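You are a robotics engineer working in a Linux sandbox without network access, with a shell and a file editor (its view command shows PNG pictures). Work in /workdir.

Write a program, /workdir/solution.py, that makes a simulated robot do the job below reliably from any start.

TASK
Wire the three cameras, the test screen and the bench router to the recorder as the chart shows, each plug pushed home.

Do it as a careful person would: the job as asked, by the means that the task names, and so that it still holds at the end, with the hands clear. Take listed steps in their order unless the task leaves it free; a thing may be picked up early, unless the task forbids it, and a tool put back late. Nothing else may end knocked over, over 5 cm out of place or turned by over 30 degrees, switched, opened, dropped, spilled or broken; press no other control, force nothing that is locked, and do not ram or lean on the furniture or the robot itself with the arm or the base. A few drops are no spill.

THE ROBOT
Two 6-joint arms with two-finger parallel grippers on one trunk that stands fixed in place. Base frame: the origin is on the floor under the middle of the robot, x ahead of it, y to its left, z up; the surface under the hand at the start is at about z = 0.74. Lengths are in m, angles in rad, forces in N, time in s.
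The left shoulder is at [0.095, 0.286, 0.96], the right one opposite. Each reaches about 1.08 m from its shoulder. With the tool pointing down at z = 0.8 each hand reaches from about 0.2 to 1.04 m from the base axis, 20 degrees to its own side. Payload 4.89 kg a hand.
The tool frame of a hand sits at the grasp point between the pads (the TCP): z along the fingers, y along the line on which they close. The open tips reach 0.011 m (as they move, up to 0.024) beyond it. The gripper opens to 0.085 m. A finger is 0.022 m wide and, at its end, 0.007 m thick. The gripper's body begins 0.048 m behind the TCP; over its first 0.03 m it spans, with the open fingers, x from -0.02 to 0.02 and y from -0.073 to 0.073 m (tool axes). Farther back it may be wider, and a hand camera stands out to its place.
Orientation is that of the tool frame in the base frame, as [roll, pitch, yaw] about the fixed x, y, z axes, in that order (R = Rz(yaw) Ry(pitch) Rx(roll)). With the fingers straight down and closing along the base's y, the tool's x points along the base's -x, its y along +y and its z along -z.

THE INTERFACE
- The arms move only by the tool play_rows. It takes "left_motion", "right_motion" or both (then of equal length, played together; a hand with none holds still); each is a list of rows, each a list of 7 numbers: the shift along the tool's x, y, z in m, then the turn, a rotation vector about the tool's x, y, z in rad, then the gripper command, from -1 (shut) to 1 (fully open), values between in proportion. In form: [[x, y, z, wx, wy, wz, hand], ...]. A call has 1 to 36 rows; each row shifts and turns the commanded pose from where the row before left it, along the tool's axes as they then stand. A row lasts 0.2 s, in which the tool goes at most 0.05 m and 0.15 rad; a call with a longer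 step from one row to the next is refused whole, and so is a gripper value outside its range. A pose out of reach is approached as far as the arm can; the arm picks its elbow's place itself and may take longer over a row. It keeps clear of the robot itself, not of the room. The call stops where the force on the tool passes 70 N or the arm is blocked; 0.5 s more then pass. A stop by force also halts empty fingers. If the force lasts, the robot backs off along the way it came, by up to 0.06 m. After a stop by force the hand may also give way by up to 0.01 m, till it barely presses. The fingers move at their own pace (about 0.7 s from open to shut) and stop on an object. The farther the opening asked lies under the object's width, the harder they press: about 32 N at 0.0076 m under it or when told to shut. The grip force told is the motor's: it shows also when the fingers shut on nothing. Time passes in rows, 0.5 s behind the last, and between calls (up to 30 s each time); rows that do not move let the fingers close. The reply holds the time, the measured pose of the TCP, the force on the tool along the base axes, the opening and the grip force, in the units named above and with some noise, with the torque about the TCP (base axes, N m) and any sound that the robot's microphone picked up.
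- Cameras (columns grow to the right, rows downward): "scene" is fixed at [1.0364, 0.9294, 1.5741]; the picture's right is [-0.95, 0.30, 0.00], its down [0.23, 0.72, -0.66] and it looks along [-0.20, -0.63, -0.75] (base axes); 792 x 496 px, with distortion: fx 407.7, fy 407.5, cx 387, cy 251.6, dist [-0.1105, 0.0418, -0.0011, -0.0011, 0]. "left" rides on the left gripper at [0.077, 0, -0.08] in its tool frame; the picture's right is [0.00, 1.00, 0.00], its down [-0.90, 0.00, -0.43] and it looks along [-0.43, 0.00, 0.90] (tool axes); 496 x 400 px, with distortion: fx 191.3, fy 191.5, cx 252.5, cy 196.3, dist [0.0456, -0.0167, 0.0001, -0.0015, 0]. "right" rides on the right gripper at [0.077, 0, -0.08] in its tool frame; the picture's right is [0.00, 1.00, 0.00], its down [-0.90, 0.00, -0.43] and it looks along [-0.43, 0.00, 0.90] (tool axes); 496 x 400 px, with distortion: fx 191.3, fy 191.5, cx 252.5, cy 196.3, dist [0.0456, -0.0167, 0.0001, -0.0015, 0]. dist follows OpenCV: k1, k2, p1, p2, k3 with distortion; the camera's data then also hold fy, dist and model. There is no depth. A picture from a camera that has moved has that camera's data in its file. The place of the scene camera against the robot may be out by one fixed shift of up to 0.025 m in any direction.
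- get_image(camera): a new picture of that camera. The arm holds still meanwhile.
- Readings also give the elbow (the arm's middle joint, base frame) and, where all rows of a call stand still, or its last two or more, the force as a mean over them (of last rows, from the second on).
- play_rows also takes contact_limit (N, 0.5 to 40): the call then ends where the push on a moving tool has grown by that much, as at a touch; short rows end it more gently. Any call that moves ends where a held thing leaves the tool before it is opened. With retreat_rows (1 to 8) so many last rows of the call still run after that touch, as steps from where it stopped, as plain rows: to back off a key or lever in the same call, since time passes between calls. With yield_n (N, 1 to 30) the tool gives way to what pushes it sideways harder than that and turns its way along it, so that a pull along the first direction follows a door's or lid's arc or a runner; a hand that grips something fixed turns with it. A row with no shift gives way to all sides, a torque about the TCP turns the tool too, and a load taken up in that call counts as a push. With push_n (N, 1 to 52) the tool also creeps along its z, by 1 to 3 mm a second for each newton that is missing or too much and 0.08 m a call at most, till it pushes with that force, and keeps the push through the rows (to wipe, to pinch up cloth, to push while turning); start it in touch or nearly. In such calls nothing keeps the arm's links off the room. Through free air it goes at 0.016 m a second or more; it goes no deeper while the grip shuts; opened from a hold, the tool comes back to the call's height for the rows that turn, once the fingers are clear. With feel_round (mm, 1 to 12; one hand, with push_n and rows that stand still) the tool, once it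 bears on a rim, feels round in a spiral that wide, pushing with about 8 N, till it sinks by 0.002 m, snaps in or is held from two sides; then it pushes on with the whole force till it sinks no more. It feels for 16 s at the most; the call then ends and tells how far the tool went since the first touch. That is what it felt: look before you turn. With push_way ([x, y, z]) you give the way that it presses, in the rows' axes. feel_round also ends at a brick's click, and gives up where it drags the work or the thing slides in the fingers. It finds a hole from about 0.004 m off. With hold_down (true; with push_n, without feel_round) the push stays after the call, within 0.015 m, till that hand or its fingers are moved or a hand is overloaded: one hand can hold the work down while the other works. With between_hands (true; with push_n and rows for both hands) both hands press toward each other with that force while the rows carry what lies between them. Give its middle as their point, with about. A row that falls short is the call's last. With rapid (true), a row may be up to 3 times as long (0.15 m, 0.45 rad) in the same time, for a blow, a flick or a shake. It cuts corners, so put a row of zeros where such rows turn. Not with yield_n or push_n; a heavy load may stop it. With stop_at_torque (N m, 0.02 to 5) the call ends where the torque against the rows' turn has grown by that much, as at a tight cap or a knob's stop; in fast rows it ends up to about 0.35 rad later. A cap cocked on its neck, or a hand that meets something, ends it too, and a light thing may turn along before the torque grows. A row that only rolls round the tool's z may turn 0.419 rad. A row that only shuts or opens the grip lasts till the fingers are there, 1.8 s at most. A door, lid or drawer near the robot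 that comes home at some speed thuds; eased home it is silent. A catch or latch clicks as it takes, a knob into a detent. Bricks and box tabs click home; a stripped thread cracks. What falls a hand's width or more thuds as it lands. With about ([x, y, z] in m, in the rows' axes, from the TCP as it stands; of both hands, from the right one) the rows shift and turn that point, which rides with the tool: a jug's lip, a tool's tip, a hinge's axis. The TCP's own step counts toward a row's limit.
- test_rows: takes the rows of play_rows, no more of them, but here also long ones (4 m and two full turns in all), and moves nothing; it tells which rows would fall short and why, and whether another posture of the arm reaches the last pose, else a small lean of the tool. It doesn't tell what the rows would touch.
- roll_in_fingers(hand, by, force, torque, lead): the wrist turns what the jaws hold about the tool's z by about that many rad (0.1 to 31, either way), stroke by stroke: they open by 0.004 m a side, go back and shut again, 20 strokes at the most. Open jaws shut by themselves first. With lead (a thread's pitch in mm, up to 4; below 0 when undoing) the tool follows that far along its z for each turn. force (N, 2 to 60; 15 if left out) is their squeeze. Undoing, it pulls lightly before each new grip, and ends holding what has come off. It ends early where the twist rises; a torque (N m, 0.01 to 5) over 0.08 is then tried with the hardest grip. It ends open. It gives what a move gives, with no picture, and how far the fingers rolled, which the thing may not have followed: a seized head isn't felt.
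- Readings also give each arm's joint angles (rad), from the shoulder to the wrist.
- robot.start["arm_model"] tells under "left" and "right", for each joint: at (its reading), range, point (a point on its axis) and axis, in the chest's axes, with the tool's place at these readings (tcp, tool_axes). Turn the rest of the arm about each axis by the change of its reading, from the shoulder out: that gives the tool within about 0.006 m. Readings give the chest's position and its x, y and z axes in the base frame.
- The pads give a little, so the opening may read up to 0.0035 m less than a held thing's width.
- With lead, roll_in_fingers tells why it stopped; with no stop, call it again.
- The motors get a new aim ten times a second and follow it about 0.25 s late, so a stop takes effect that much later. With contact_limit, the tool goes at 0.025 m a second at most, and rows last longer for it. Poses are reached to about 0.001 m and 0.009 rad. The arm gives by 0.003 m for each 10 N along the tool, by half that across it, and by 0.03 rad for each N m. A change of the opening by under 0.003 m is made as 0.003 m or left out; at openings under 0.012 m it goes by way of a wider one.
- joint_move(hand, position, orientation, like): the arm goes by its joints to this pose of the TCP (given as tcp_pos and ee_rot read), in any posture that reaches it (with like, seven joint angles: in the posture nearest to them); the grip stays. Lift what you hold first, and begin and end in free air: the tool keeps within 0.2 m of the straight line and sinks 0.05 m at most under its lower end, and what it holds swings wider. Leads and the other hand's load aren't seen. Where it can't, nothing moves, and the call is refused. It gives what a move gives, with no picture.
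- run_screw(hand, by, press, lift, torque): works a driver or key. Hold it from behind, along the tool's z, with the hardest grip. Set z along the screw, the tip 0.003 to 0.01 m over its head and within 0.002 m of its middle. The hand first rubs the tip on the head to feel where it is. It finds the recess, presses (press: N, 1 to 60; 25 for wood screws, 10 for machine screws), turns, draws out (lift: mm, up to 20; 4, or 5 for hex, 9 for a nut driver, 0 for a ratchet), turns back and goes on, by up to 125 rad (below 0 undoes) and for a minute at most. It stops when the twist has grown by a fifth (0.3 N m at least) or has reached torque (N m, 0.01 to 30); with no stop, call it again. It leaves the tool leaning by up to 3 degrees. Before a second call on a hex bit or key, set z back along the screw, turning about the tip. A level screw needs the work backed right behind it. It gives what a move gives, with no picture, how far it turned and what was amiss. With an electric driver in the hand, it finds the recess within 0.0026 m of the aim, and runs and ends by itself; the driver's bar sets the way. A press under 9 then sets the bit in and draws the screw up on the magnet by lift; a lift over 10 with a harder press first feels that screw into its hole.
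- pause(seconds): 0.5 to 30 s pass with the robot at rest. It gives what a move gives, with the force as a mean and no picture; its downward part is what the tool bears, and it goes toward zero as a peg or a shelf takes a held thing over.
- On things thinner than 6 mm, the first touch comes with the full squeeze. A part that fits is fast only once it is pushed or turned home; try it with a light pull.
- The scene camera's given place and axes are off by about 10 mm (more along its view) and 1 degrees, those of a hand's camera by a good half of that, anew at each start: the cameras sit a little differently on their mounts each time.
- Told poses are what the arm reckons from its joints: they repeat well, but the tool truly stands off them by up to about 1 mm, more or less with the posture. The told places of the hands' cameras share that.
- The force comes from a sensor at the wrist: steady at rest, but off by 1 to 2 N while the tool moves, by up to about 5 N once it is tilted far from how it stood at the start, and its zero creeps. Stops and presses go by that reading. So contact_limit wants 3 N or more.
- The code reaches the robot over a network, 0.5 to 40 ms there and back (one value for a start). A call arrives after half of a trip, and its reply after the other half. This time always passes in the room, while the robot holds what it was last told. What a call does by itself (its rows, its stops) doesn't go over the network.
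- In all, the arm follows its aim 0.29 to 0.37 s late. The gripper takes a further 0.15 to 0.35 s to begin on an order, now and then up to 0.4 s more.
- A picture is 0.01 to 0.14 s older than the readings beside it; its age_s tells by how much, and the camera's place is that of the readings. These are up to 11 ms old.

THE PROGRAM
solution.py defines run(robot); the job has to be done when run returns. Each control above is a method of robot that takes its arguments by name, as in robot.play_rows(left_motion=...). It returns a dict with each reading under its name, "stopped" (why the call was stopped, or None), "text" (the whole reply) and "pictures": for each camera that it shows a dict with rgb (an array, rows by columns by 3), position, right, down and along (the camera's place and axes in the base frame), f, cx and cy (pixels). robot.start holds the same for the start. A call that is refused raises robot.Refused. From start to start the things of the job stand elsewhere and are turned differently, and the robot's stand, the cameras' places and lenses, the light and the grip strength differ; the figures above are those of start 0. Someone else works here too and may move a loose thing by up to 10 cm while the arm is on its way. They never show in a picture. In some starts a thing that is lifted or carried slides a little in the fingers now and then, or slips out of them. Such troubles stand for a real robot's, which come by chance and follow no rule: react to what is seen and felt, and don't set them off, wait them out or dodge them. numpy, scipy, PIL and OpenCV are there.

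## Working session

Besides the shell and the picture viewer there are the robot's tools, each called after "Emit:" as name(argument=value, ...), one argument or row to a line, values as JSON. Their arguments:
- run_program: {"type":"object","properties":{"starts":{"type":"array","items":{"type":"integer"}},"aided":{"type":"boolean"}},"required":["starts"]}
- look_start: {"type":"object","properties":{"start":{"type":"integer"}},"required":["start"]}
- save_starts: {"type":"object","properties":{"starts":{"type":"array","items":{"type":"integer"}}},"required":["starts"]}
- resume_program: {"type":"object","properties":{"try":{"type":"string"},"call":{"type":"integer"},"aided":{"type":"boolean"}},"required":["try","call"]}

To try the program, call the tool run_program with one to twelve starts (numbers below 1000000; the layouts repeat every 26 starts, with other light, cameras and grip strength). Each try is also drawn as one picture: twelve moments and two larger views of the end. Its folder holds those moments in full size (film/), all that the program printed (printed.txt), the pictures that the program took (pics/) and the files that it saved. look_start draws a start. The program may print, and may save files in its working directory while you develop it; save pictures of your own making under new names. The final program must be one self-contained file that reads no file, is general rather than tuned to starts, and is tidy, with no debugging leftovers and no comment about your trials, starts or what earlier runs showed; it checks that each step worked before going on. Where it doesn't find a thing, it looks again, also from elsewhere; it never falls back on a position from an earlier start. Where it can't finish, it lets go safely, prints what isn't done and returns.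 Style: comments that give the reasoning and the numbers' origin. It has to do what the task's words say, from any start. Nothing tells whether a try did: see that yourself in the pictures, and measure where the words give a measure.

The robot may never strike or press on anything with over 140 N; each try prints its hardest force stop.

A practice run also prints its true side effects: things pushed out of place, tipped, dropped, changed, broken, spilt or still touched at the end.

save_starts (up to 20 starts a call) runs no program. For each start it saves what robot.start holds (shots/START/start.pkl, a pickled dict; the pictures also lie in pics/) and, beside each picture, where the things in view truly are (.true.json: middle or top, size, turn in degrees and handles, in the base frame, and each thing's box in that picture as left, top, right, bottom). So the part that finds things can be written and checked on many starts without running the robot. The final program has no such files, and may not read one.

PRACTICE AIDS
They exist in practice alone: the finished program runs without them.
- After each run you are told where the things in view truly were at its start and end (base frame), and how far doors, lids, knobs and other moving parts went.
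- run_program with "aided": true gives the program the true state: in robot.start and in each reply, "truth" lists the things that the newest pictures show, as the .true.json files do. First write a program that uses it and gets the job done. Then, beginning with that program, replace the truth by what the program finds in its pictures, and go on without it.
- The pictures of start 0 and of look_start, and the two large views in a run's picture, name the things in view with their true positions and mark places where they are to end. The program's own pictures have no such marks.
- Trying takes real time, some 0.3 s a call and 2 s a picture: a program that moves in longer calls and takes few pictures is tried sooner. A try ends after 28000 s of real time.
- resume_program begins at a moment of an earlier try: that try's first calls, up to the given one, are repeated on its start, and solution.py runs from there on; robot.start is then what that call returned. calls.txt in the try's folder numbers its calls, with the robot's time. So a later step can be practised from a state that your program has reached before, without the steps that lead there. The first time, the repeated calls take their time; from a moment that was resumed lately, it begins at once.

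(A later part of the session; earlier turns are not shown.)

```bash
cd /workdir && cat src/p0_head.py src/p1_arm.py src/p2_view.py
```

```text
"""Wire three cameras, a test screen and a router to a recorder, as the chart shows."""
import itertools
from collections import namedtuple

import cv2
import numpy as np
from scipy import ndimage
from scipy.optimize import least_squares
from scipy.spatial import cKDTree
from scipy.spatial.transform import Rotation

# All geometry is in the bench frame, in metres: the origin is on the table under the
# recorder's CAM 1 socket, x runs to the right along the row of devices, y into their
# fronts, z up. Where that frame lies is found anew from the pictures. The sizes below
# are those of the equipment, measured in calibrated hand-camera pictures.

TABLE_HEIGHT = 0.74            # in the base frame, from the robot's description
TABLE_FRONT, TABLE_RIGHT = -0.218, 0.615
UP = np.array([0.0, 0.0, 1.0])
INWARD = np.array([0.0, 1.0, 0.0])
FACING = np.pi / 2             # heading of a plug that points into its socket

# A plug is a rounded box with a metal nose before it and a sleeve behind it. Its own
# axes: x toward the nose, y across, z up.
Kind = namedtuple("Kind", "length width height rounding nose leads")
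KINDS = {
    "yellow": Kind(0.030, 0.013, 0.013, 0.0035, 0.010, 3),
    "black": Kind(0.030, 0.021, 0.012, 0.0020, 0.009, 1),
    "blue": Kind(0.028, 0.015, 0.013, 0.0012, 0.013, 1),
}
SLEEVE = 0.010
CORD_LENGTH, CORD_RADIUS = 0.356, 0.0022     # from sleeve to sleeve

SOCKET_HEIGHT = 0.040
SOCKETS = {                    # name: (kind, place along the row)
    "LOBBY": ("yellow", -0.237), "STAIRS": ("yellow", -0.157), "GATE": ("yellow", -0.077),
    "CAM 1": ("yellow", 0.0), "CAM 2": ("yellow", 0.042), "CAM 3": ("yellow", 0.084),
    "SCREEN": ("black", 0.138), "NET": ("blue", 0.190),
    "TEST SCREEN": ("black", 0.298), "ROUTER": ("blue", 0.418),
}
RECORDER = ("CAM 1", "CAM 2", "CAM 3", "SCREEN", "NET")

# What the hand has to keep clear of, as boxes (x0, x1, y0, y1, z0, z1).
DEVICES = np.array(
    [(x - 0.032, x + 0.032, 0.0, 0.07, 0.0, 0.066) for x in (-0.237, -0.157, -0.077)]
    + [(x - 0.027, x + 0.027, 0.017, 0.07, 0.066, 0.129) for x in (-0.237, -0.157, -0.077)]
    + [(-0.025, 0.223, 0.0, 0.11, 0.0, 0.066),       # recorder
       (0.249, 0.348, 0.0, 0.07, 0.0, 0.066),        # screen's foot
       (0.245, 0.351, 0.037, 0.07, 0.066, 0.142),    # screen
       (0.368, 0.468, 0.0, 0.07, 0.0, 0.066),        # router
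       (0.378, 0.458, 0.048, 0.06, 0.066, 0.138),    # its aerials
       (-0.6, 0.7, 0.13, 0.5, 0.0, 0.28)])           # the chart and leaflet behind the row


class GiveUp(Exception):
    """The job cannot go on."""


def unit(v):
    return v / np.maximum(np.linalg.norm(v, axis=-1, keepdims=True), 1e-12)


def wrap(angle):
    return (angle + np.pi) % (2 * np.pi) - np.pi


def near_facing(heading):
    """The same heading within half a turn of FACING, as the wrist's last joint needs it."""
    return FACING + wrap(heading - FACING)


def level(heading):
    return np.array([np.cos(heading), np.sin(heading), 0.0])


def turned(axes, *angles):
    """Rotation matrix of successive turns about the moving axes named."""
    return Rotation.from_euler(axes, angles if len(angles) > 1 else angles[0]).as_matrix()


def ramp(value, zero, one):
    return np.clip((value - zero) / (one - zero), 0, 1)


def box_gap(out):
    """Distance to a box from how far a point lies outside it along each axis."""
    return np.linalg.norm(np.maximum(out, 0), axis=-1) + np.minimum(out.max(-1), 0)


def device_gap(points):
    """Distance from each point to the nearest device, negative inside one."""
    p = np.asarray(points)[..., None, :]
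    return box_gap(np.maximum(DEVICES[:, 0::2] - p, p - DEVICES[:, 1::2])).min(-1)


def table_margin(point):
    return min(point[1] - TABLE_FRONT, TABLE_RIGHT - point[0])


# ------------------------------------------------------------------------------ the arm

FULL_OPENING = 0.0853
FINGER_END, FINGER_HALF = 0.024, 0.011   # tips beyond the TCP when nearly shut; half width
GIVE = 0.0003                            # m that the arm yields for each newton


class Pose(namedtuple("Pose", "p heading tilt lean", defaults=(0.0, 0.0))):
    """A pose of the TCP. The hand's camera looks along the heading; tilt swings the
    fingers from straight down toward it, and lean rolls the hand about it."""

    @property
    def R(self):
        return turned("ZXY", self.heading, self.lean, -self.tilt) * [-1.0, 1.0, -1.0]

    def moved(self, shift):
        return self._replace(p=self.p + shift)

    def backed(self, distance):
        return self.moved(-distance * self.R[:, 2])

    def at_height(self, z):
        return self._replace(p=np.array([self.p[0], self.p[1], z]))

    def toward(self, other, share):
        return Pose(*(a + (b - a) * share for a, b in zip(self, other)))


def finger_outline(z, opening):
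    """Half depth, and inner and outer half width, of the gripper at tool height z."""
    zs = [-0.17, -0.095, -0.080, -0.065, -0.050, -0.022, -0.015, FINGER_END]
    half = opening / 2
    depth = np.interp(z, zs, [0.038, 0.038, 0.02, 0.02, 0.02, 0.015, 0.014, FINGER_HALF])
    outer = np.interp(z, zs, [0.038, 0.045, 0.070, 0.070, 0.052 + half / 2,
                              0.030 + half, 0.014 + half, 0.013 + half])
    return depth, np.where(z > -0.048, half, 0.0), outer


class Arm:
    """One arm, moved by poses in the bench frame."""

    def __init__(self, robot, side):
        self.robot, self.side, self.reply = robot, side, robot.start
        self.axes, self.origin = np.eye(3), TABLE_HEIGHT * UP
        self.opening = FULL_OPENING
        self.pose = self.measured(0.0)
        model = robot.start["arm_model"][side]
        point, axis = np.array(model["point"]), np.array(model["axis"])
        across = lambda v, a: np.linalg.norm(np.cross(v, a))
        self.shoulder = point[0] + robot.start["chest position"]
        self.span = across(point[3] - point[1], axis[1]) + across(point[4] - point[3], axis[1])
        self.side_step = (point[6] - point[0]) @ axis[1]
        self.wrist_link = (point[6] - point[4]) @ axis[5]
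        self.hand_length = abs((model["tcp"] - point[5]) @ axis[6])
        self.roll_range = model["range"][6]

    def set_frame(self, axes, origin):
        turn = Rotation.from_matrix(axes.T @ self.axes).as_rotvec()[2]
        self.axes, self.origin = axes, origin
        self.pose = self.measured(self.pose.heading + turn)

    def read(self, name):
        return np.array(self.reply[f"{self.side}_{name}"])

    def measured(self, near=None):
        near = self.pose.heading if near is None else near
        R = self.axes.T @ Rotation.from_euler("xyz", self.read("ee_rot")).as_matrix()
        heading, lean, tilt = Rotation.from_matrix(R * [-1.0, 1.0, -1.0]).as_euler("ZXY")
        return Pose((self.read("tcp_pos") - self.origin) @ self.axes,
                    near + wrap(heading - near), -tilt, lean)

    @property
    def force(self):
        return self.read("wrist_force") @ self.axes

    @property
    def width(self):
        return float(self.read("grip_width"))

    def spare_reach(self, pose):
        """How far the elbow is from stretched at this pose (m); -1 if the last joint
        would pass its stop. The wrist's three axes give this in closed form."""
        R = pose.R
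        wrist = pose.p - self.hand_length * R[:, 2] - (self.shoulder - self.origin) @ self.axes
        out = max(np.hypot(wrist[0], wrist[1]), 0.2)
        swing = np.arctan2(wrist[1], wrist[0]) - np.arcsin(self.side_step / out)
        hinge = level(swing + np.pi / 2)
        roll = np.arctan2(-np.cross(hinge, R[:, 1]) @ R[:, 2], hinge @ R[:, 1])
        ahead = np.arctan2(self.axes[0, 1], self.axes[0, 0])
        rough = pose.heading - ahead - wrap(swing - ahead)
        roll = rough + wrap(roll - rough)
        if not self.roll_range[0] + 0.1 < roll < self.roll_range[1] - 0.1:
            return -1.0
        return self.span - np.linalg.norm(wrist - self.wrist_link * unit(np.cross(R[:, 2], hinge)))

    def within_reach(self, pose):
        """The pose, drawn toward the shoulder as far as it takes to reach it."""
        home = unit(((self.shoulder - self.origin) @ self.axes - pose.p) * [1, 1, 0])
        for _ in range(60):
            if not -1 < self.spare_reach(pose) < 0.008:
                break
            pose = pose.moved(0.005 * home)
        return pose

    def play(self, rows, **options):
        grip = 2 * self.opening / FULL_OPENING - 1
        rows = [[*map(float, row), float(grip)] for row in rows]
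        self.reply = self.robot.play_rows(**{f"{self.side}_motion": rows}, **options)

    def move(self, *goals, step=0.04, turn=0.14, guard=None, settle=0, pressing=False):
        """Go through the poses in straight lines; False if a touch or a stop ended it.
        Rows add to the commanded pose, which under load leads the measured one: so a
        pressing move starts from the last command, a free one from the reading."""
        path = [self.pose if pressing else self.measured()]
        for goal in goals:
            last = path[-1]
            angle = np.linalg.norm(np.subtract(goal[1:], last[1:])) * (1 + abs(np.sin(goal.lean)))
            count = int(max(np.linalg.norm(goal.p - last.p) / step, angle / turn)) + 1
            path += [last.toward(goal, (k + 1) / count) for k in range(count)]
        path += [path[-1]] * settle
        frames = [pose.R for pose in path]
        rows = [np.r_[(b.p - a.p) @ Ra, Rotation.from_matrix(Ra.T @ Rb).as_rotvec()]
                for a, b, Ra, Rb in zip(path, path[1:], frames, frames[1:])]
        for first in range(0, len(rows), 36):
            self.play(rows[first:first + 36], **({"contact_limit": guard} if guard else {}))
            if self.reply["stopped"]:
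                self.pose = self.measured(path[min(first + 18, len(rows))].heading)
                return False
        self.pose = path[-1]
        return True

    def grip(self, opening):
        self.opening = opening
        self.play([np.zeros(6)])


# ----------------------------------------------------------------------------- pictures

class View:
    """A picture with its camera, placed in the bench frame."""

    def __init__(self, picture, arm, mount=np.zeros(6), on_hand=True):
        self.rgb = picture["rgb"].astype(np.float32)
        self.K = np.array([[picture["f"], 0, picture["cx"]],
                           [0, picture.get("fy", picture["f"]), picture["cy"]], [0, 0, 1.0]])
        self.lens = np.array(picture.get("dist", np.zeros(5)), float)
        axes = np.array([picture["right"], picture["down"], picture["along"]]).T
        self.told = Rotation.from_matrix(axes).as_matrix(), np.array(picture["position"])
        self.place(arm.axes, arm.origin, mount)
        self.clear = np.ones(self.rgb.shape[:2], np.float32)
        if on_hand:
            self.mask_fingers(arm.measured(), arm.width)
        self.balance(np.median(self.rgb[self.rgb.sum(2) > np.percentile(self.rgb.sum(2), 70)], 0))

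    def place(self, axes, origin, mount):
        """mount: the camera's true shift and turn from its told pose, in its own axes."""
        R, p = self.told
        self.p = (p + R @ mount[:3] - origin) @ axes
        self.R = axes.T @ R @ Rotation.from_rotvec(mount[3:]).as_matrix()

    def balance(self, white):
        """Colours relative to the table's, which takes out the light and the colour cast.
        Each tint is linear in the colour, so an edge lies at half its step."""
        self.colour = self.rgb / np.maximum(white, 1).astype(np.float32)
        r, g, b = np.moveaxis(self.colour, 2, 0)
        self.grey = (r + g + b) / 3
        self.tint = {"yellow": (r + g) / 2 - b, "blue": b - r, "black": 1 - np.maximum(g, (r + b) / 2)}

    def mask_fingers(self, pose, opening):
        rows, cols = self.clear.shape
        u, v = np.meshgrid(np.arange(0, cols, 2) + 0.5, np.arange(0, rows, 2) + 0.5)
        eye = (self.p - pose.p) @ pose.R
        rays = self.rays(np.stack([u, v], -1)) @ pose.R
        hidden = np.zeros(u.shape, bool)
        for x in (-FINGER_HALF, 0.0, FINGER_HALF, 0.02):
            _, y, z = np.moveaxis(eye + rays * ((x - eye[0]) / np.minimum(rays[..., :1], -1e-3)), -1, 0)
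            depth, inner, outer = finger_outline(z, opening)
            hidden |= ((z < FINGER_END + 0.002) & (abs(x) <= depth)
                       & (abs(y) > inner - 0.001) & (abs(y) < outer + 0.004))
        self.clear = cv2.resize(1 - hidden.astype(np.float32), (cols, rows), interpolation=cv2.INTER_NEAREST)

    def pixels(self, points):
        q = (np.asarray(points) - self.p) @ self.R
        depth = np.maximum(q[..., 2], 1e-3)
        x, y = q[..., 0] / depth, q[..., 1] / depth
        rr = np.minimum(x * x + y * y, 3.2)    # the lens model holds to the corners only
        k1, k2, p1, p2, k3 = self.lens
        gain = 1 + rr * (k1 + rr * (k2 + rr * k3)) + 2 * np.clip(p1 * y + p2 * x, -0.1, 0.1)
        return np.stack([self.K[0, 0] * (x * gain + p2 * rr) + self.K[0, 2],
                         self.K[1, 1] * (y * gain + p1 * rr) + self.K[1, 2]], -1)

    def rays(self, pixels):
        pixels = np.asarray(pixels, float)
        q = cv2.undistortPoints(pixels.reshape(-1, 1, 2), self.K, self.lens).reshape(pixels.shape)
        return unit(np.concatenate([q, np.ones_like(q[..., :1])], -1) @ self.R.T)

    def on_plane(self, pixels, height):
        rays = self.rays(pixels)
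        return self.p + rays * (height - self.p[2]) / np.minimum(rays[..., 2:], -1e-3)


def sample(image, pixels):
    """Values of a one-channel image between its pixels; 0 outside it."""
    return ndimage.map_coordinates(image, [pixels[..., 1], pixels[..., 0]], order=1)


def blur(image, sigma):
    return cv2.GaussianBlur(image, (0, 0), sigma)


def disc(size):
    return cv2.getStructuringElement(cv2.MORPH_ELLIPSE, (size, size))


def plane_grid(origin, across, down, us, vs):
    return origin + us[None, :, None] * across + vs[:, None, None] * down


def peaks(image, size, floor):
    """Local maxima as (column, row), the highest first."""
    rows, cols = np.nonzero((image == ndimage.maximum_filter(image, size)) & (image > floor))
    return np.c_[cols, rows][np.argsort(-image[rows, cols])]


def summit(a, b, c):
    """Where the parabola through three evenly spaced values peaks, from the middle one."""
    return (a - c) / (2 * (a - 2 * b + c) - 1e-9)
```

```bash
cd /workdir && cat src/p3_bench.py src/p7_job.py dev/hooks.py
```

```text
# ------------------------------------------------------------------ finding the sockets

def find_strip(views):
    """Middle and heading of the strip of table where the leads lie, or None. The leads
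    are the only thin yellow or blue lines that are a hand's span long on the table."""
    cell = 0.003
    grid = plane_grid(0.003 * UP, level(0), level(FACING), np.arange(0.15, 1.3, cell), np.arange(-1, 1, cell))
    pieces = []
    for view, kind in itertools.product(views, ("yellow", "blue")):
        tint = blur(view.tint[kind], 0.7)
        thin = cv2.morphologyEx(tint, cv2.MORPH_TOPHAT, disc(7))
        thin *= (cv2.medianBlur(view.grey, 5) > 0.55) & (abs(blur(tint, 6)) < 0.2)
        found = sample(thin, view.pixels(grid)) > 0.12
        labels, _ = ndimage.label(found, np.ones((3, 3)))
        for k, box in enumerate(ndimage.find_objects(labels)):
            points = grid[box][labels[box] == k + 1]
            length = np.linalg.norm(np.ptp(points, axis=0))
            if length > 0.15 and len(points) * cell ** 2 < 0.03 * length:
                pieces.append((points.mean(0), np.linalg.eigh(np.cov(points.T))[1][:, 2], length))
    if not pieces:
        return None
    middles, ways, lengths = map(np.array, zip(*pieces))
    # The leads lie side by side: keep the largest group of pieces along one line.
    along = np.array([(abs(ways @ way) > 0.9) & (abs(np.cross(middles - middle, way)[:, 2]) < 0.17)
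                      for middle, way, _ in pieces])
    best = np.argmax(along @ lengths ** 2)
    weights = along[best] * lengths ** 2
    middle = weights @ middles / weights.sum() * [1, 1, 0]
    way = (weights * np.sign(ways @ ways[best])) @ ways
    return middle, np.arctan2(way[1], way[0])


def find_row(view):
    """Origin and heading of the row of sockets in a picture, or None: the line of yellow
    spots at socket height whose spacing is that of the six video sockets."""
    tint = view.tint["yellow"] / (blur(view.grey, 4) + 0.4)
    smooth = blur(tint, 3.0)
    xx, yy, xy = (cv2.Sobel(smooth, -1, *order) for order in ((2, 0), (0, 2), (1, 1)))
    roundness = -(xx + yy) / 2 - np.hypot((xx - yy) / 2, xy)     # zero along a cord
    spots = view.on_plane(peaks(roundness, 7, 0.012)[:60].reshape(-1, 2), SOCKET_HEIGHT)
    spots = spots[:, 0] + 1j * spots[:, 1]
    places = np.array([x for kind, x in SOCKETS.values() if kind == "yellow"])
    best, found = 3.9, None                                      # five good spots or more
    for a, b in itertools.permutations(spots, 2):
        for i, j in ((0, 4), (1, 5), (0, 3), (2, 5)):
            way = (b - a) / (places[j] - places[i])
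            origin = a - way * places[i]
            # The camera's own error changes the scale by a few percent.
            if abs(abs(way) - 1) < 0.08 and ((complex(*view.p[:2]) - origin) / way).imag < 0:
                miss = abs(origin + way * places[:, None] - spots).min(1)
                score = np.maximum(1 - (miss / 0.007) ** 2, 0).sum()
                if score > best:
                    best, found = score, (np.array([origin.real, origin.imag, 0.0]), np.angle(way))
    return found


def see_socket(view, kind, centre, search):
    """The pixel of a socket's middle, or None. Its rim is a yellow ring 15.5 mm across or
    a grey or blue frame of 23.5 x 15 mm, matched in a square-on image of the front."""
    cell = 0.0005
    sight = view.p - centre
    if -sight[1] < 0.35 * np.linalg.norm(sight) or np.linalg.norm(sight) > 0.42:
        return None
    x, z = np.meshgrid(np.arange(-30, 31) * cell, np.arange(-20, 21) * cell)
    if kind == "yellow":
        rim = (np.hypot(x, z) < 0.00775) & (np.hypot(x, z) > 0.00325)
    else:
        hole = (0.0075, 0.003) if kind == "black" else (0.0065, 0.0045)
        rim = (abs(x) < 0.01175) & (abs(z) < 0.0076) & ((abs(x) > hole[0]) | (abs(z) > hole[1]))
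    more = int(search / cell)
    grid = plane_grid(centre, level(0), UP, np.arange(-30 - more, 31 + more) * cell,
                      np.arange(-20 - more, 21 + more) * cell)
    pixels = view.pixels(grid)
    if sample(view.clear, pixels[more:-more, more:-more]).min() < 0.5:
        return None
    patch = sample(view.grey if kind == "black" else view.tint[kind], pixels)
    softness = 0.8 * np.linalg.norm(sight) / view.K[0, 0] / cell
    match = cv2.matchTemplate(patch, blur(rim.astype(np.float32), softness), cv2.TM_CCOEFF_NORMED)
    row, col = np.unravel_index(match.argmax(), match.shape)
    if match[row, col] < 0.75 or not (0 < row < 2 * more and 0 < col < 2 * more):
        return None
    shift = [col - more + summit(*match[row, col - 1:col + 2]), 0,
             row - more + summit(*match[row - 1:row + 2, col])]
    return view.pixels(centre + np.array(shift) * cell)


def adjust(views, arm, mount, sockets, search):
    """Bundle adjustment: the sockets' places and the camera's seat on its mount that best
    explain where the sockets show. Returns both, and how often each socket was seen."""
    kinds = [kind for kind, _ in SOCKETS.values()]
    nominal = np.array([(x, 0.0, SOCKET_HEIGHT) for _, x in SOCKETS.values()])
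    sightings = []
    for view in views:
        view.place(arm.axes, arm.origin, mount)
        seen = {k: see_socket(view, kinds[k], centre, search) for k, centre in enumerate(sockets)}
        seen = {k: pixel for k, pixel in seen.items() if pixel is not None}
        if seen:
            sightings.append((view, list(seen), np.array(list(seen.values()))))

    def misfit(q):
        places = q[9:].reshape(-1, 3)
        row = nominal @ turned("Z", q[8]).T + [q[6], q[7], 0]
        # In standard deviations: the mount's stated error, 2 mm for a socket against the
        # row's drawing, 0.3 pixels for a sighting.
        parts = [q[:3] / 0.006, q[3:6] / 0.01, (places - row).ravel() / 0.002]
        for view, which, pixels in sightings:
            view.place(arm.axes, arm.origin, q[:6])
            parts.append((view.pixels(places[which]) - pixels).ravel() / 0.3)
        return np.concatenate(parts)

    q = least_squares(misfit, np.r_[mount, 0, 0, 0, sockets.ravel()], loss="soft_l1", x_scale=0.001).x
    counts = np.bincount([k for _, which, _ in sightings for k in which], minlength=len(kinds))
    return q[:6], q[9:].reshape(-1, 3), counts


# ------------------------------------------------------------------------------ the job

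CAMERA_ON_HAND = np.array([0.077, 0.0, -0.08])
TRAVEL_HEIGHT = 0.18           # of the TCP: the fingertips then pass over the screen
CARRY_HEIGHT = 0.088           # of the TCP: what it holds then passes over seated plugs
SNAG = 7.0                     # N; the force reading wanders by up to 5 N as the hand turns

# Places of the hand's camera: x, y, z, heading and tilt in degrees. The survey sees every
# part of the strip from above and from the front, which gives the cords' heights.
SURVEY = [(-0.15, -0.10, 0.25, 170, 25), (-0.05, -0.13, 0.26, 90, 0), (0.21, -0.13, 0.26, 90, 0),
          (0.47, -0.13, 0.26, 90, 0), (0.50, -0.29, 0.20, 90, 22), (0.27, -0.29, 0.20, 90, 22),
          (0.03, -0.29, 0.20, 90, 22), (-0.22, -0.29, 0.20, 110, 25)]
# Close views with the hand turned many ways tell the camera's seat from the sockets' places.
CALIBRATION = [(-0.12, -0.17, 0.11, 90, 42), (-0.05, -0.17, 0.12, 50, 35), (0.12, -0.15, 0.12, 90, 30),
               (0.10, -0.12, 0.19, 15, 10), (0.35, -0.17, 0.11, 90, 40), (0.33, -0.12, 0.19, 165, 10),
               (0.10, -0.17, 0.12, 135, 35)]
CHART_VIEW = (-0.08, -0.09, 0.24, 90, 68)


class Job:
    def __init__(self, robot):
        self.robot = robot
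        self.arm = Arm(robot, "left")
        self.mount = np.zeros(6)
        self.seats, self.chart = {}, {}
        self.seated = set()

    def snap(self):
        return View(self.robot.get_image(camera="left")["pictures"]["left"], self.arm, self.mount)

    def look_from(self, x, y, z, heading, tilt):
        """A picture from this place of the camera, or from as near to it as the arm gets."""
        pose = Pose(np.array([x, y, z]), np.radians(heading), np.radians(tilt))
        self.arm.move(self.arm.within_reach(pose.moved(-pose.R @ CAMERA_ON_HAND)), settle=2)
        return self.snap()

    def find_bench(self):
        arm = self.arm
        views = [View(picture, arm, on_hand=False) for picture in self.robot.start["pictures"].values()]
        Arm(self.robot, "right").move(Pose(np.array([0.33, -0.50, 0.38]), 0.0))
        middle, heading = find_strip(views)
        if np.cross(level(heading), arm.shoulder - middle)[2] > 0:
            heading += np.pi
        arm.set_frame(turned("Z", heading), arm.origin + middle)
        for x in (-0.08, 0.05, -0.2):
            view = self.look_from(x, -0.10, 0.26, 90, 25)
            row = find_row(view)
            if row:
                break
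        else:
            raise GiveUp("no row")
        arm.set_frame(arm.axes @ turned("Z", row[1]), arm.origin + arm.axes @ row[0])
        self.look_from(*CHART_VIEW)
        pairs = [("LOBBY", "CAM 2"), ("STAIRS", "CAM 3"), ("GATE", "CAM 1"), ("TEST SCREEN", "SCREEN"), ("ROUTER", "NET")]
        self.chart = dict(pairs + [pair[::-1] for pair in pairs])
        views = [view] + [self.look_from(*place) for place in SURVEY + CALIBRATION]
        places = np.array([x for _, x in SOCKETS.values()])
        sockets = np.outer(places, level(0)) + SOCKET_HEIGHT * UP
        for search in (0.016, 0.004):
            self.mount, sockets, counts = adjust(views, arm, self.mount, sockets, search)
        slope = np.polyfit(places, sockets, 1)[0]
        turn = turned("Z", np.arctan2(slope[1], slope[0]))
        origin = sockets.mean(0) - turn @ [places.mean(), 0, SOCKET_HEIGHT]
        arm.set_frame(arm.axes @ turn, arm.origin + arm.axes @ origin)
        for (name, (kind, _)), mouth in zip(SOCKETS.items(), (sockets - origin) @ turn):
            self.seats[name] = Plug(kind, mouth - KINDS[kind].length / 2 * INWARD, FACING, socket=name)
        log('mount', self.mount, 'origin', arm.origin, 'counts', counts) #D

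    def survey(self):
        mark('survey') #D
        views = [read_colours(self.look_from(*place)) for place in SURVEY]
        space = Space(views)
        leads = []
        for kind in KINDS:
            ranking = find_leads(space, views, kind, [self.seats[name] for name in self.seated if SOCKETS[name][0] == kind])
            log(' ', kind, [(round(a), round(b)) for a, b, _ in ranking[:2]], [show(l) for l in ranking[0][2]] if ranking else None) #D
            leads += ranking[0][2] if ranking else []
        keep('survey', leads=leads, seated=set(self.seated), seats=self.seats) #D
        return leads

    def take(self, move):
        """Look closely and take hold. Returns the grasp as it came out, or None."""
        arm, grasp, lead = self.arm, move.grasp, move.lead
        mark('close') #D
        x, y, _ = grasp.pose.backed(-0.02).p
        views = [read_colours(self.look_from(x, min(y - 0.07, -0.15), 0.175, 90, 10))]
        hover = grasp.pose.backed(0.06)
        arm.opening = grasp.opening
        arm.move(arm.pose.at_height(0.15), arm.within_reach(hover.at_height(0.15)))
        arm.move(hover, guard=SNAG, settle=2)
        views.append(read_colours(self.snap()))
        # Someone may have moved the lead since the survey.
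        line = np.vstack([lead.plug.along(np.linspace(-0.01, 0.01, 5)), lead.cord])
        line = line[np.linalg.norm(line - grasp.pose.p, axis=1) < 0.05]
        log('  there', [round(colour_along(view, lead.plug.kind, line), 2) for view in views]) #D
        if colour_along(views[-1], lead.plug.kind, line) < 0.5:
            return None
        if grasp.use != "cord":
            plug, quality = fit_plug(grasp.plug, views)
            log('  close', round(quality, 2), show(plug), 'error', error(plug)) #D
            if quality < 0.3 or np.linalg.norm(plug.p - grasp.plug.p) > 0.006:
                return None
            pose = carried(grasp.pose, grasp.plug, plug).at_height(grasp.pose.p[2])
            grasp = grasp._replace(pose=pose, plug=plug)
        arm.move(grasp.pose.backed(0.02), guard=4.0, settle=1)
        arm.move(grasp.pose, guard=4.0, settle=1)
        if np.linalg.norm(arm.measured().p - grasp.pose.p) > (0.003 if grasp.use == "cord" else 0.005):
            return None
        arm.grip(0.0)
        pose, plug = arm.measured(), grasp.plug
        if grasp.use == "cord":
            return grasp._replace(pose=pose) if 0.0008 < arm.width < 0.008 else None
        if abs(arm.width - plug.size.width) > (0.0012 if move.goal.socket else 0.0035):
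            return None
        # The fingers have centred the plug between them and turned it their way.
        across = pose.R[:, 1]
        plug = plug._replace(p=plug.p - ((plug.p - pose.p) @ across) * across, heading=pose.heading)
        return grasp._replace(pose=pose, plug=plug)

    def let_go(self, opening):
        arm = self.arm
        arm.grip(opening)
        arm.move(arm.measured().backed(0.05), guard=SNAG)
        arm.move(arm.within_reach(arm.pose.at_height(0.16)), guard=SNAG)

    def carry(self, pose, turned_by=1.0):
        """Take what the hand holds to over this pose; False if it snagged or fell."""
        arm = self.arm
        start = arm.measured().backed(0.025)
        lifted, over = start.at_height(CARRY_HEIGHT), pose.at_height(CARRY_HEIGHT)
        lifted = lifted.moved(np.clip(over.p - lifted.p, -0.02, 0.02))
        lifted.p[1] = min(lifted.p[1], -0.06)
        midway = over._replace(p=lifted.toward(over, turned_by).p)
        path = [start, arm.within_reach(lifted), arm.within_reach(midway), over]
        return arm.move(*path, guard=SNAG) and arm.width > 0.0008

    def insert(self, home):
        """Push the held plug in till it clicks. home is the hand's pose then."""
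        arm = self.arm
        front = home.moved(-0.018 * INWARD)
        arm.move(front.moved(-0.01 * INWARD), front, guard=SNAG, settle=1)
        arm.move(front, settle=2)
        mark('front'); self.snap(); log('  front', error_near(front)) #D
        free = arm.force[1]
        clicked = False
        for depth in np.arange(-0.014, 0.016, 0.002):
            arm.move(home.moved(depth * INWARD), pressing=True)
            clicked |= "snap" in arm.reply["text"]
            if free - arm.force[1] > (15 if clicked else 33):
                break
        arm.move(arm.measured(), pressing=True)
        return clicked

    def make(self, move):
        """Carry out a move; False if it did not come off. The hand ends empty and clear."""
        arm, goal = self.arm, move.goal
        grasp = self.take(move)
        if not grasp:
            self.let_go(move.grasp.opening)
            return False
        mark('held'); self.snap(); log('  held', error(grasp.plug)) #D
        there = carried(grasp.pose, grasp.plug, goal)
        if goal.socket:
            # Turning early lets the slack of a closing loop bulge away from the devices.
            done = self.carry(there.moved(-0.04 * INWARD), 0.4 if move.lead.other.socket else 1.0) and self.insert(there)
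            self.seated |= {goal.socket} if done else set()
        else:
            done = self.carry(there)
        if not done and arm.width > 0.0008:
            there = grasp.pose
            if goal.socket and arm.pose.p[2] < CARRY_HEIGHT - 0.01:
                arm.move(arm.measured().moved(-0.025 * INWARD), step=0.005)
            self.carry(there)
        if not (done and goal.socket) and arm.width > 0.0008:
            arm.move(arm.pose.at_height(there.p[2] + 0.001), guard=4.0)
        self.let_go(max(arm.width + 0.008, 0.013))
        return done

    def wire(self):
        failures = []
        for _ in range(24):
            leads = self.survey()
            if len(self.seated) == len(SOCKETS):
                return
            move = plan(self.arm, leads, self.seats, self.chart, failures)
            if not move:
                raise GiveUp("no move")
            log('MOVE', _, show(move.lead.plug), '->', show(move.goal), round(move.cost, 2), move.grasp.use, np.degrees(move.grasp.pose[1:]).round(), (move.grasp.pose.p * 1000).round(), round(move.grasp.cost, 2)); keep('move', move=move) #D
            if not self.make(move):
                log('  FAILED') #D
                failures.append(move.grasp)


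def run(robot):
    job = Job(robot)
    robot.job = job #D
    try:
        job.find_bench()
        job.wire()
    except GiveUp as reason:
        print(reason)
    print(len(job.seated))

# ---- development hooks
import pickle, traceback, time
LOG=open('log.txt','w')
np.set_printoptions(precision=4,suppress=True,linewidth=200)
def log(*a):
    print(*a,file=LOG); LOG.flush()
REC=None
def mark(tag): REC.tag=tag
def plain(x):
    if isinstance(x,tuple) and hasattr(x,'_fields'): return {'__':type(x).__name__,'v':[plain(y) for y in x]}
    if isinstance(x,list): return [plain(y) for y in x]
    if isinstance(x,dict): return {k:plain(y) for k,y in x.items()}
    return x
def keep(tag,**k):
    pickle.dump(dict(note=tag,call=REC.calls,axes=REC.job.arm.axes,origin=REC.job.arm.origin,mount=REC.job.mount,**plain(k)),REC.f); REC.f.flush()
def error(p):
    T=[x for x in truthplugs(REC.truth,(REC.job.arm.axes,REC.job.arm.origin)) if x.kind==p.kind]
    if not T: return None
    tr=min(T,key=lambda x:np.linalg.norm(x.p-p.p))
    return np.r_[(p.p-tr.p)*1000,np.degrees([wrap(p.heading-tr.heading),p.pitch,tr.pitch,p.roll])].round(1)
def error_near(pose):
    T=truthplugs(REC.truth,(REC.job.arm.axes,REC.job.arm.origin))
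    if not T: return None
    tr=min(T,key=lambda x:np.linalg.norm(x.p-pose.backed(-0.02).p))
    return np.r_[tr.p*1000,np.degrees([wrap(tr.heading),tr.pitch])].round(1)
class Rec:
    def __init__(s,robot):
        s.r=robot; s.start=robot.start; s.Refused=robot.Refused; s.last={k:v for k,v in robot.start.items() if k!='pictures'}; s.f=open('rec.pkl','wb'); s.n=0; s.calls=0
        pickle.dump(s.last,s.f); s.job=None; s.tag=''; s.truth=None
    def get_image(s,camera):
        r=s.r.get_image(camera=camera); s.calls+=1
        p=dict(r['pictures'][camera]); p['rgb']=cv2.imencode('.png',p['rgb'])[1]
        j=s.job
        pickle.dump(dict(cam=camera,tag=s.tag,pic=p,last=s.last,truth=r.get('truth'),call=s.calls,axes=j.arm.axes,origin=j.arm.origin,mount=j.mount),s.f); s.f.flush(); s.n+=1; s.truth=r.get('truth')
        return r
    def play_rows(s,**k):
        r=s.r.play_rows(**k); s.last={k:v for k,v in r.items() if k!='pictures'}; s.calls+=1
        extra=[l for l in r['text'].split('\n') if not l.startswith(('time','left_','right_','chest','left joints','right joints'))]
        a=s.job.arm
        if s.tag not in('','survey') or r['stopped']:
            log('     ',s.calls,round(r['time']),{q:v for q,v in k.items() if 'motion' not in q and 'way' not in q} or '','p',((r['left_tcp_pos']-a.origin)@a.axes*1000).round(1),'F',(r['left_wrist_force']@a.axes).round(1),'w',round(r['left_grip_width']*1000,1),r['left_grasp_force'],extra or '')
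        return r
    def pause(s,**k):
        r=s.r.pause(**k); s.last={k:v for k,v in r.items() if k!='pictures'}; s.calls+=1; return r
_run=run
def run(robot):
    global REC
    REC=Rec(robot)
    try: _run(REC)
    except Exception:
        log(traceback.format_exc()); print(traceback.format_exc()[-600:])
```

```bash
cd /workdir && cat src/p4_leads.py
```

```text
# -------------------------------------------------------------------- finding the leads

class Plug(namedtuple("Plug", "kind p heading pitch roll socket sure", defaults=(0.0, 0.0, None, True))):
    """A plug by the middle of its body; pitch is positive with the nose down. It is not
    sure if it was only inferred from where its cord ends."""

    @property
    def size(self):
        return KINDS[self.kind]

    @property
    def half(self):
        return np.array(self.size[:3]) / 2

    @property
    def R(self):
        return turned("ZYX", self.heading, self.pitch, self.roll)

    def along(self, x):
        return self.p + np.multiply.outer(x, self.R[:, 0])

    @property
    def tail(self):
        return self.along(-self.half[0] - SLEEVE)

    @property
    def tip(self):
        return self.along(self.half[0] + self.size.nose)

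    def gap(self, points):
        """Distance from each point to the body, negative inside it."""
        return box_gap(abs((points - self.p) @ self.R) - self.half)


class Lead(namedtuple("Lead", "plug other cord")):
    """Two plugs and the line of the cord from the first to the second."""

    def reversed(self):
        return Lead(self.other, self.plug, self.cord[::-1])


def read_colours(view):
    """Give the view, for each kind, how much every pixel looks like such a lead (share)
    and whether that tells anything (telling): black shows only against the bare table."""
    rows, cols = view.grey.shape
    u, v = np.meshgrid(np.arange(0, cols, 4) + 1.5, np.arange(0, rows, 4) + 1.5)
    spots = view.on_plane(np.stack([u, v], -1), 0.0)
    x, y = spots[..., 0], spots[..., 1]
    room = np.minimum.reduce([y - TABLE_FRONT, 0.1 - y, TABLE_RIGHT - x, x + 0.7])
    for height in (0.0, 0.03, 0.06):
        room = np.minimum(room, device_gap(spots + (view.p - spots) * height / view.p[2]))
    bare = (cv2.resize(room, (cols, rows)) > 0.004) & (view.clear > 0)
    if bare.sum() > 2000:
        view.balance(np.median(view.rgb[bare], 0))
    r, g, b = np.moveaxis(blur(view.colour, 0.6), 2, 0)
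    yellow = ramp((np.minimum(r, 1.2 * g) - b) / (r + 0.2), 0.10, 0.40)
    blue = ramp((b - r) / (b + 0.2), 0.10, 0.33)
    # Black is what is much darker than the table, whose own brightness is what is left
    # when dark things are wiped out. A blurred cord is paler, but too thin for a shadow.
    light = np.maximum(np.maximum(r, g), b)
    near, wide = (cv2.morphologyEx(light, cv2.MORPH_CLOSE, shape) for shape in (disc(9), np.ones((45, 45))))
    shade = cv2.resize(0.55 + 0.65 * ramp(device_gap(spots), 0, 0.05), (cols, rows))
    black = np.maximum(ramp(light / np.clip(wide, 0.3, shade), 0.8, 0.35), ramp(light / np.maximum(near, 0.3), 0.88, 0.6))
    black *= 1 - np.maximum(yellow, blue)
    view.share = {"yellow": yellow, "blue": blue, "black": black.astype(np.float32)}
    view.telling = {"yellow": view.clear, "blue": view.clear, "black": bare.astype(np.float32)}
    return view


def colour_along(view, kind, points):
    """How much of the kind's colour the view shows at those of the points that it sees."""
    pixels = view.pixels(points)
    clear = sample(view.clear, pixels)
    return clear @ sample(cv2.dilate(view.share[kind], disc(3)), pixels) / max(clear.sum(), 1)


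class Space:
    """The space over the strip in 2 mm cells. A cell is filled with a colour as far as
    all the views that see it show that colour there."""
    CELL = 0.002
    CORNER = np.array([-0.56, -0.274, 0.0])
    SHAPE = (600, 144, 42)

    def __init__(self, views):
        nx, ny, nz = self.SHAPE
        self.filled = {kind: np.zeros(self.SHAPE, np.float32) for kind in KINDS}
        self.seen = {kind: np.zeros(self.SHAPE, np.uint8) for kind in KINDS}
        # The projection is smooth: work it out for every sixth cell and interpolate.
        xs, ys = ((np.arange(-1, n // 6 + 1) * 6 + 2.5) * self.CELL for n in (nx, ny))
        layers = []
        for view in views:
            shares = np.dstack([view.share[kind] for kind in KINDS])
            # A lead of another colour in the way is no sign that the cell is empty.
            hidden = np.clip(shares.sum(2, keepdims=True) - shares, 0, 1)
            unlike = (1 - shares) * (1 - 0.4 * hidden) * view.clear[..., None]
            layers.append((view, unlike, np.dstack([view.telling[kind] for kind in KINDS] + [view.clear])))
        for k in range(nz):
            grid = plane_grid(self.CORNER + k * self.CELL * UP, level(0), INWARD, xs, ys)
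            doubt, weight = np.zeros((ny, nx, 3), np.float32), np.zeros((ny, nx, 4), np.float32)
            for view, unlike, telling in layers:
                sharp = ramp(np.linalg.norm(grid - view.p, axis=-1), 0.48, 0.36)
                coarse = np.dstack([np.clip(view.pixels(grid), -999, 1999), sharp]).astype(np.float32)
                fine = cv2.resize(coarse, None, fx=6, fy=6)[6:-6, 6:-6]
                pixels, sharp = np.ascontiguousarray(fine[..., :2]), fine[..., 2:]
                weight += cv2.remap(telling, pixels, None, cv2.INTER_LINEAR) * sharp
                doubt += cv2.remap(unlike, pixels, None, cv2.INTER_LINEAR) ** 2 * sharp
            for n, kind in enumerate(KINDS):
                seen = (weight[..., n] > 0.3) * (1 + (weight[..., 3] > 1.3))
                filled = 1 - np.sqrt(doubt[..., n] / np.maximum(weight[..., n], 0.3))
                self.filled[kind][:, :, k], self.seen[kind][:, :, k] = (filled * (seen > 0)).clip(0).T, seen.T

    def at(self, grid, points, order=1):
        return ndimage.map_coordinates(grid, np.moveaxis((points - self.CORNER) / self.CELL, -1, 0), order=order)


def outline(plug, view):
    """Points round the plug's body as the view sees it, in the plug's axes, with their
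    pixels and outward directions: the hull of the corners, widened by the rounding."""
    rounding = plug.size.rounding
    corners = np.array(list(itertools.product((-1, 1), repeat=3))) * (plug.half - rounding)
    R = plug.R
    eye = (view.p - plug.p) @ R
    hull = cv2.convexHull(view.pixels(plug.p + corners @ R.T).astype(np.float32), returnPoints=False).ravel()
    points, normals = [], []
    for a, b in zip(corners[hull], corners[np.roll(hull, 1)]):
        normal = unit(np.cross(b - a, a - eye))
        normal *= np.sign(normal @ a)
        line = np.linspace(a, b, int(np.linalg.norm(b - a) / 0.002) + 2) + rounding * normal
        points.append(line)
        normals.append(np.tile(normal, (len(line), 1)))
    points, normals = np.vstack(points), np.vstack(normals)
    # Leave out where the sleeve, of the same colour, crosses the outline.
    sleeve = np.outer(-plug.half[0] - np.linspace(0.002, 0.016, 6), [1, 0, 0])
    apart = np.linalg.norm(np.cross(unit(points - eye)[:, None], sleeve - eye), axis=-1).min(1)
    points, normals = points[apart > 0.0048], normals[apart > 0.0048]
    pixels = view.pixels(plug.p + points @ R.T)
    return points, pixels, unit(view.pixels(plug.p + (points + 0.001 * normals) @ R.T) - pixels)


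def find_edges(plug, view, reach):
    """Where the plug's colour ends along each outward direction, within reach (m), and
    at how many places that could have been seen."""
    points, pixels, outward = outline(plug, view)
    scale = view.K[0, 0] / max((plug.p - view.p) @ view.R[:, 2], 0.03)
    steps = np.arange(-int(2 * reach * scale) - 2, int(2 * reach * scale) + 3) / 2

    def profile(image, offsets):
        return sample(image, pixels[:, None] + outward[:, None] * offsets[..., None])

    tint, share = blur(view.tint[plug.kind], 0.6), view.share[plug.kind]
    drop = profile(tint, steps - 0.7) - profile(tint, steps + 0.7)
    # Of the places where it drops fastest, take the one with the least colour beyond.
    score = (drop * (drop == ndimage.maximum_filter1d(drop, 3))
             * profile(share, steps - 1.5) * (1.3 - profile(share, steps + 2.5)))
    best = np.argmax(score[:, 1:-1], 1) + 1
    a, b, c = (drop[np.arange(len(best)), best + k] for k in (-1, 0, 1))
    offset = (steps[best] + np.clip(summit(a, b, c), -1, 1) / 2)[:, None]
    tells = profile(view.telling[plug.kind], offset + [-1.5, 2]).min(1) > 0.5
    good = tells & (b > 0.05) & (b >= np.maximum(a, c)) & (profile(share, offset - 1.5)[:, 0] > 0.3)
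    return points[good], (pixels + outward * offset)[good], outward[good], tells.sum()


def fit_plug(plug, views, reaches=(0.005, 0.003, 0.002)):
    """Refine a plug's pose on its outlines. Returns it and the share of them that fits."""
    views = [view for view in views if np.linalg.norm(view.p - plug.p) < 0.42
             and sample(view.clear, view.pixels(plug.p[None]))[0] > 0.5]
    for reach in reaches:
        edges = [(view, *find_edges(plug, view, reach)) for view in views]
        if sum(len(edge[1]) for edge in edges) < 15:
            return plug, 0.0
        start = np.r_[plug.p, plug[2:5]]

        def misfit(q):
            R = turned("ZYX", *q[3:])
            off = np.concatenate([((view.pixels(q[:3] + points @ R.T) - found) * outward).sum(1)
                                  for view, points, found, outward, _ in edges])
            # Stray edges count little. Where the views say little the plug lies level
            # on the table, and it is never in it.
            raised = q[2] - plug.half[2] - 0.012 * abs(q[4])
            return np.r_[np.arctan(off), (q - start)[:3] / 0.01, q[4] / 0.08, q[5] / 0.05,
                         np.arctan(raised / 0.001), min(raised, 0) / 0.0003]

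        result = least_squares(misfit, start, x_scale=[0.001] * 3 + [0.05] * 3, max_nfev=12)
        plug = Plug(plug.kind, result.x[:3], *result.x[3:], plug.socket)
    return plug, (abs(result.fun[:-7]) < 0.8).sum() / max(sum(edge[-1] for edge in edges), 1)


def fullness(space, kind, centres, heading):
    """How far the colour fills a level plug's body at each centre, and the space round it."""
    half = KINDS[kind].width / 2
    core = itertools.product(np.linspace(-0.011, 0.011, 5), (0.003 - half, half - 0.003), (-0.003, 0.003))
    shell = [*itertools.product((-0.01, 0, 0.01), (-half - 0.004, half + 0.004), [0.002]),
             *itertools.product((-0.019, 0.019), (0.001 - half, half - 0.001), [0.002])]
    return [space.at(space.filled[kind], centres[:, None] + np.array(list(points)) @ turned("Z", heading).T).mean(1)
            for points in (core, shell)]


def find_plugs(space, views, kind, seated):
    """Loose plugs of a kind as (quality, plug): lumps of the colour thicker than a cord."""
    solid = (space.filled[kind] > 0.55) & (space.seen[kind] == 2)
    labels, _ = ndimage.label(ndimage.uniform_filter(solid.astype(np.float32), 5) > 0.8)
    headings = np.arange(0, np.pi, np.pi / 18)
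    found = []
    for k, box in enumerate(ndimage.find_objects(labels)):
        cells = (np.argwhere(labels[box] == k + 1) + [s.start for s in box]) * space.CELL + space.CORNER
        cells = cells[(device_gap(cells) > 0.005) & (cells[:, 2] > 0.005)]
        for plug in seated:
            cells = cells[plug.gap(cells) > 0.005]
        for _ in range(3):                       # plugs that touch make one lump
            if len(cells) < 8:
                break
            some = cells[::len(cells) // 400 + 1]
            core, shell = np.moveaxis([fullness(space, kind, some, heading) for heading in headings], 1, 0)
            h, c = np.unravel_index(np.argmax(core - 0.5 * shell - 3 * some[:, 2]), core.shape)
            rough = Plug(kind, some[c], headings[h])
            plug, quality = fit_plug(rough, views)
            quality *= fullness(space, kind, plug.p[None], plug.heading)[0][0]
            if quality > 0.3 and device_gap(plug.p) > plug.half[1] - 0.002:
                found.append((quality, plug))
            cells = cells[np.minimum(plug.gap(cells), rough.gap(cells)) > 0.002]
    plugs = []
    for quality, plug in sorted(found, key=lambda item: -item[0]):
        spine = plug.along(np.linspace(-0.01, 0.01, 5))
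        if all(other.gap(spine).min() > 0.002 for other in seated + [other for _, other in plugs]):
            plugs.append((quality, plug))
    return plugs


def either_way(space, plug):
    """The plug with its sleeve behind; both ways round if colour shows at both its ends."""
    sleeve = np.array(list(itertools.product((0.018, 0.021, 0.023), (-0.002, 0, 0.002), (0, 0.002))))
    ways = plug, Plug(plug.kind, plug.p, plug.heading + np.pi, -plug.pitch, -plug.roll)
    shown = [space.at(space.filled[plug.kind], way.p + sleeve * [-1, 1, 1] @ way.R.T).mean() for way in ways]
    return [(way, max(shown) - value) for way, value in zip(ways, shown) if value > max(shown) - 0.25]


CORD_STEP = 0.005


def trace(space, plug, others):
    """Follow a plug's cord by a beam search for the smooth line, as long as a cord, that
    keeps to the colour. Returns (cost, points) for each of the other plugs at which it
    can end, and under None for the best line that ends anywhere."""
    filled, seen = space.filled[plug.kind], space.seen[plug.kind]
    bends = np.array(list(itertools.product((-0.4, -0.2, -0.08, 0, 0.08, 0.2, 0.4), (-0.25, -0.1, 0, 0.1, 0.25))))
    points, angles, cost = plug.tail[None], np.array([[plug.heading + np.pi, plug.pitch]]), np.zeros(1)
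    history, ends = [(points, np.zeros(1, int))], {}
    steps = round(CORD_LENGTH / CORD_STEP)

    def path(index):
        line = []
        for layer, parents in reversed(history):
            line.append(layer[index])
            index = parents[index]
        return np.array(line[::-1])

    for n in range(1, steps + 7):
        parents = np.repeat(np.arange(len(cost)), len(bends))
        angles = (angles[:, None] + bends).reshape(-1, 2)
        points = points[parents]
        steepest = np.arcsin(np.clip((CORD_RADIUS - points[:, 2]) / CORD_STEP, -0.95, 0.95))
        angles[:, 1] = np.clip(angles[:, 1], steepest, 1.25)           # the table bears it
        heading, climb = angles.T
        way = np.c_[np.cos(heading) * np.cos(climb), np.sin(heading) * np.cos(climb), np.sin(climb)]
        points = points + CORD_STEP * way
        unlike = np.where(space.at(seen, points, 0) > 0, 1 - space.at(filled, points), 0.55)
        cost = (cost[:, None] + 7 * (bends ** 2).sum(1)).ravel() + 2 * unlike ** 2 + 2 * points[:, 2]
        order = np.argsort(cost)[:12000]
        cell = np.c_[points[order] / 0.002, heading[order] / 0.15, climb[order] / 0.25]
        _, first = np.unique(np.round(cell).astype(np.int64) @ (1000 ** np.arange(5)), return_index=True)
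        order = order[np.sort(first)]
        # Keep only so many in each 12 mm block, lest one cord crowd out a crossing one.
        block = np.floor(points[order] / 0.012).astype(np.int64) @ (1000 ** np.arange(3))
        by_block = np.argsort(block, kind="stable")
        rank = np.arange(len(block)) - np.searchsorted(block[by_block], block[by_block])
        keep = order[np.sort(by_block[rank < 40])][:500]
        points, angles, cost, way = points[keep], angles[keep], cost[keep], way[keep]
        history.append((points, parents[keep]))
        for key, other in others.items() if n > steps - 8 else ():
            axis, gap = other.R[:, 0], other.tail - points
            beyond = np.clip(gap @ axis, -CORD_STEP, CORD_STEP)
            miss = np.linalg.norm(gap - np.outer(beyond, axis), axis=1)
            total = (cost * steps / n + (miss / 0.003) ** 2 + 8 * (1 - way @ axis)
                     + ((n * CORD_STEP + beyond - CORD_LENGTH) / 0.005) ** 2)
            best = total.argmin()
            if miss[best] < 0.012 and total[best] < ends.get(key, [np.inf])[0]:
                ends[key] = total[best], path(best)
        if n == steps:
            ends[None] = cost[0], path(0)
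    return ends


def find_leads(space, views, kind, seated):
    """The leads of a kind, given its seated plugs, and the doubt that is left: of all the
    ways to join plugs by traced cords, the one that best accounts for the colour seen."""
    count = KINDS[kind].leads
    ends = [(plug, 0.0) for plug in seated]
    for quality, plug in find_plugs(space, views, kind, seated)[:2 * count - len(seated) + 2]:
        ends += [(way, 15 * (1 - quality + lack)) for way, lack in either_way(space, plug)]
    options = {}
    for i, (plug, doubt) in enumerate(ends):
        others = {j: other for j, (other, _) in enumerate(ends) if other.p is not plug.p}
        for j, (cost, cord) in trace(space, plug, others).items():
            if j is None:                        # a plug must be there, though none showed
                way = unit(cord[-1] - cord[-3])
                other = Plug(kind, cord[-1] + 0.025 * way + 0.003 * UP, np.arctan2(way[1], way[0]), sure=False)
                lack = 30.0
            else:
                other, lack = ends[j]
            option = cost + doubt + lack, Lead(plug, other, cord)
            options[frozenset((i, j))] = min(option, options.get(frozenset((i, j)), option), key=lambda o: o[0])
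    options = list(options.values())
    cells = np.argwhere((space.filled[kind] > 0.75) & (space.seen[kind] == 2)) * space.CELL + space.CORNER
    cells = cells[device_gap(cells) > 0.012]
    covers = [(cKDTree(lead.cord).query(cells)[0] < 0.007) | (lead.plug.gap(cells) < 0.005)
              | (lead.other.gap(cells) < 0.005) for _, lead in options]
    ranking = []
    for choice in itertools.combinations(range(len(options)), count):
        leads = [options[k][1] for k in choice]
        plugs = [plug for lead in leads for plug in lead[:2]]
        if (sum(plug.socket is not None for plug in plugs) == len(seated)
                and all(a.gap(b.p) > 0.002 for a, b in itertools.combinations(plugs, 2))):
            # A 5 mm step of cord fills some 15 cells.
            left_over = (~np.any([covers[k] for k in choice], 0)).sum() / 15
            ranking.append((sum(options[k][0] for k in choice) + left_over, max(options[k][0] for k in choice), leads))
    return sorted(ranking, key=lambda item: item[0])
```

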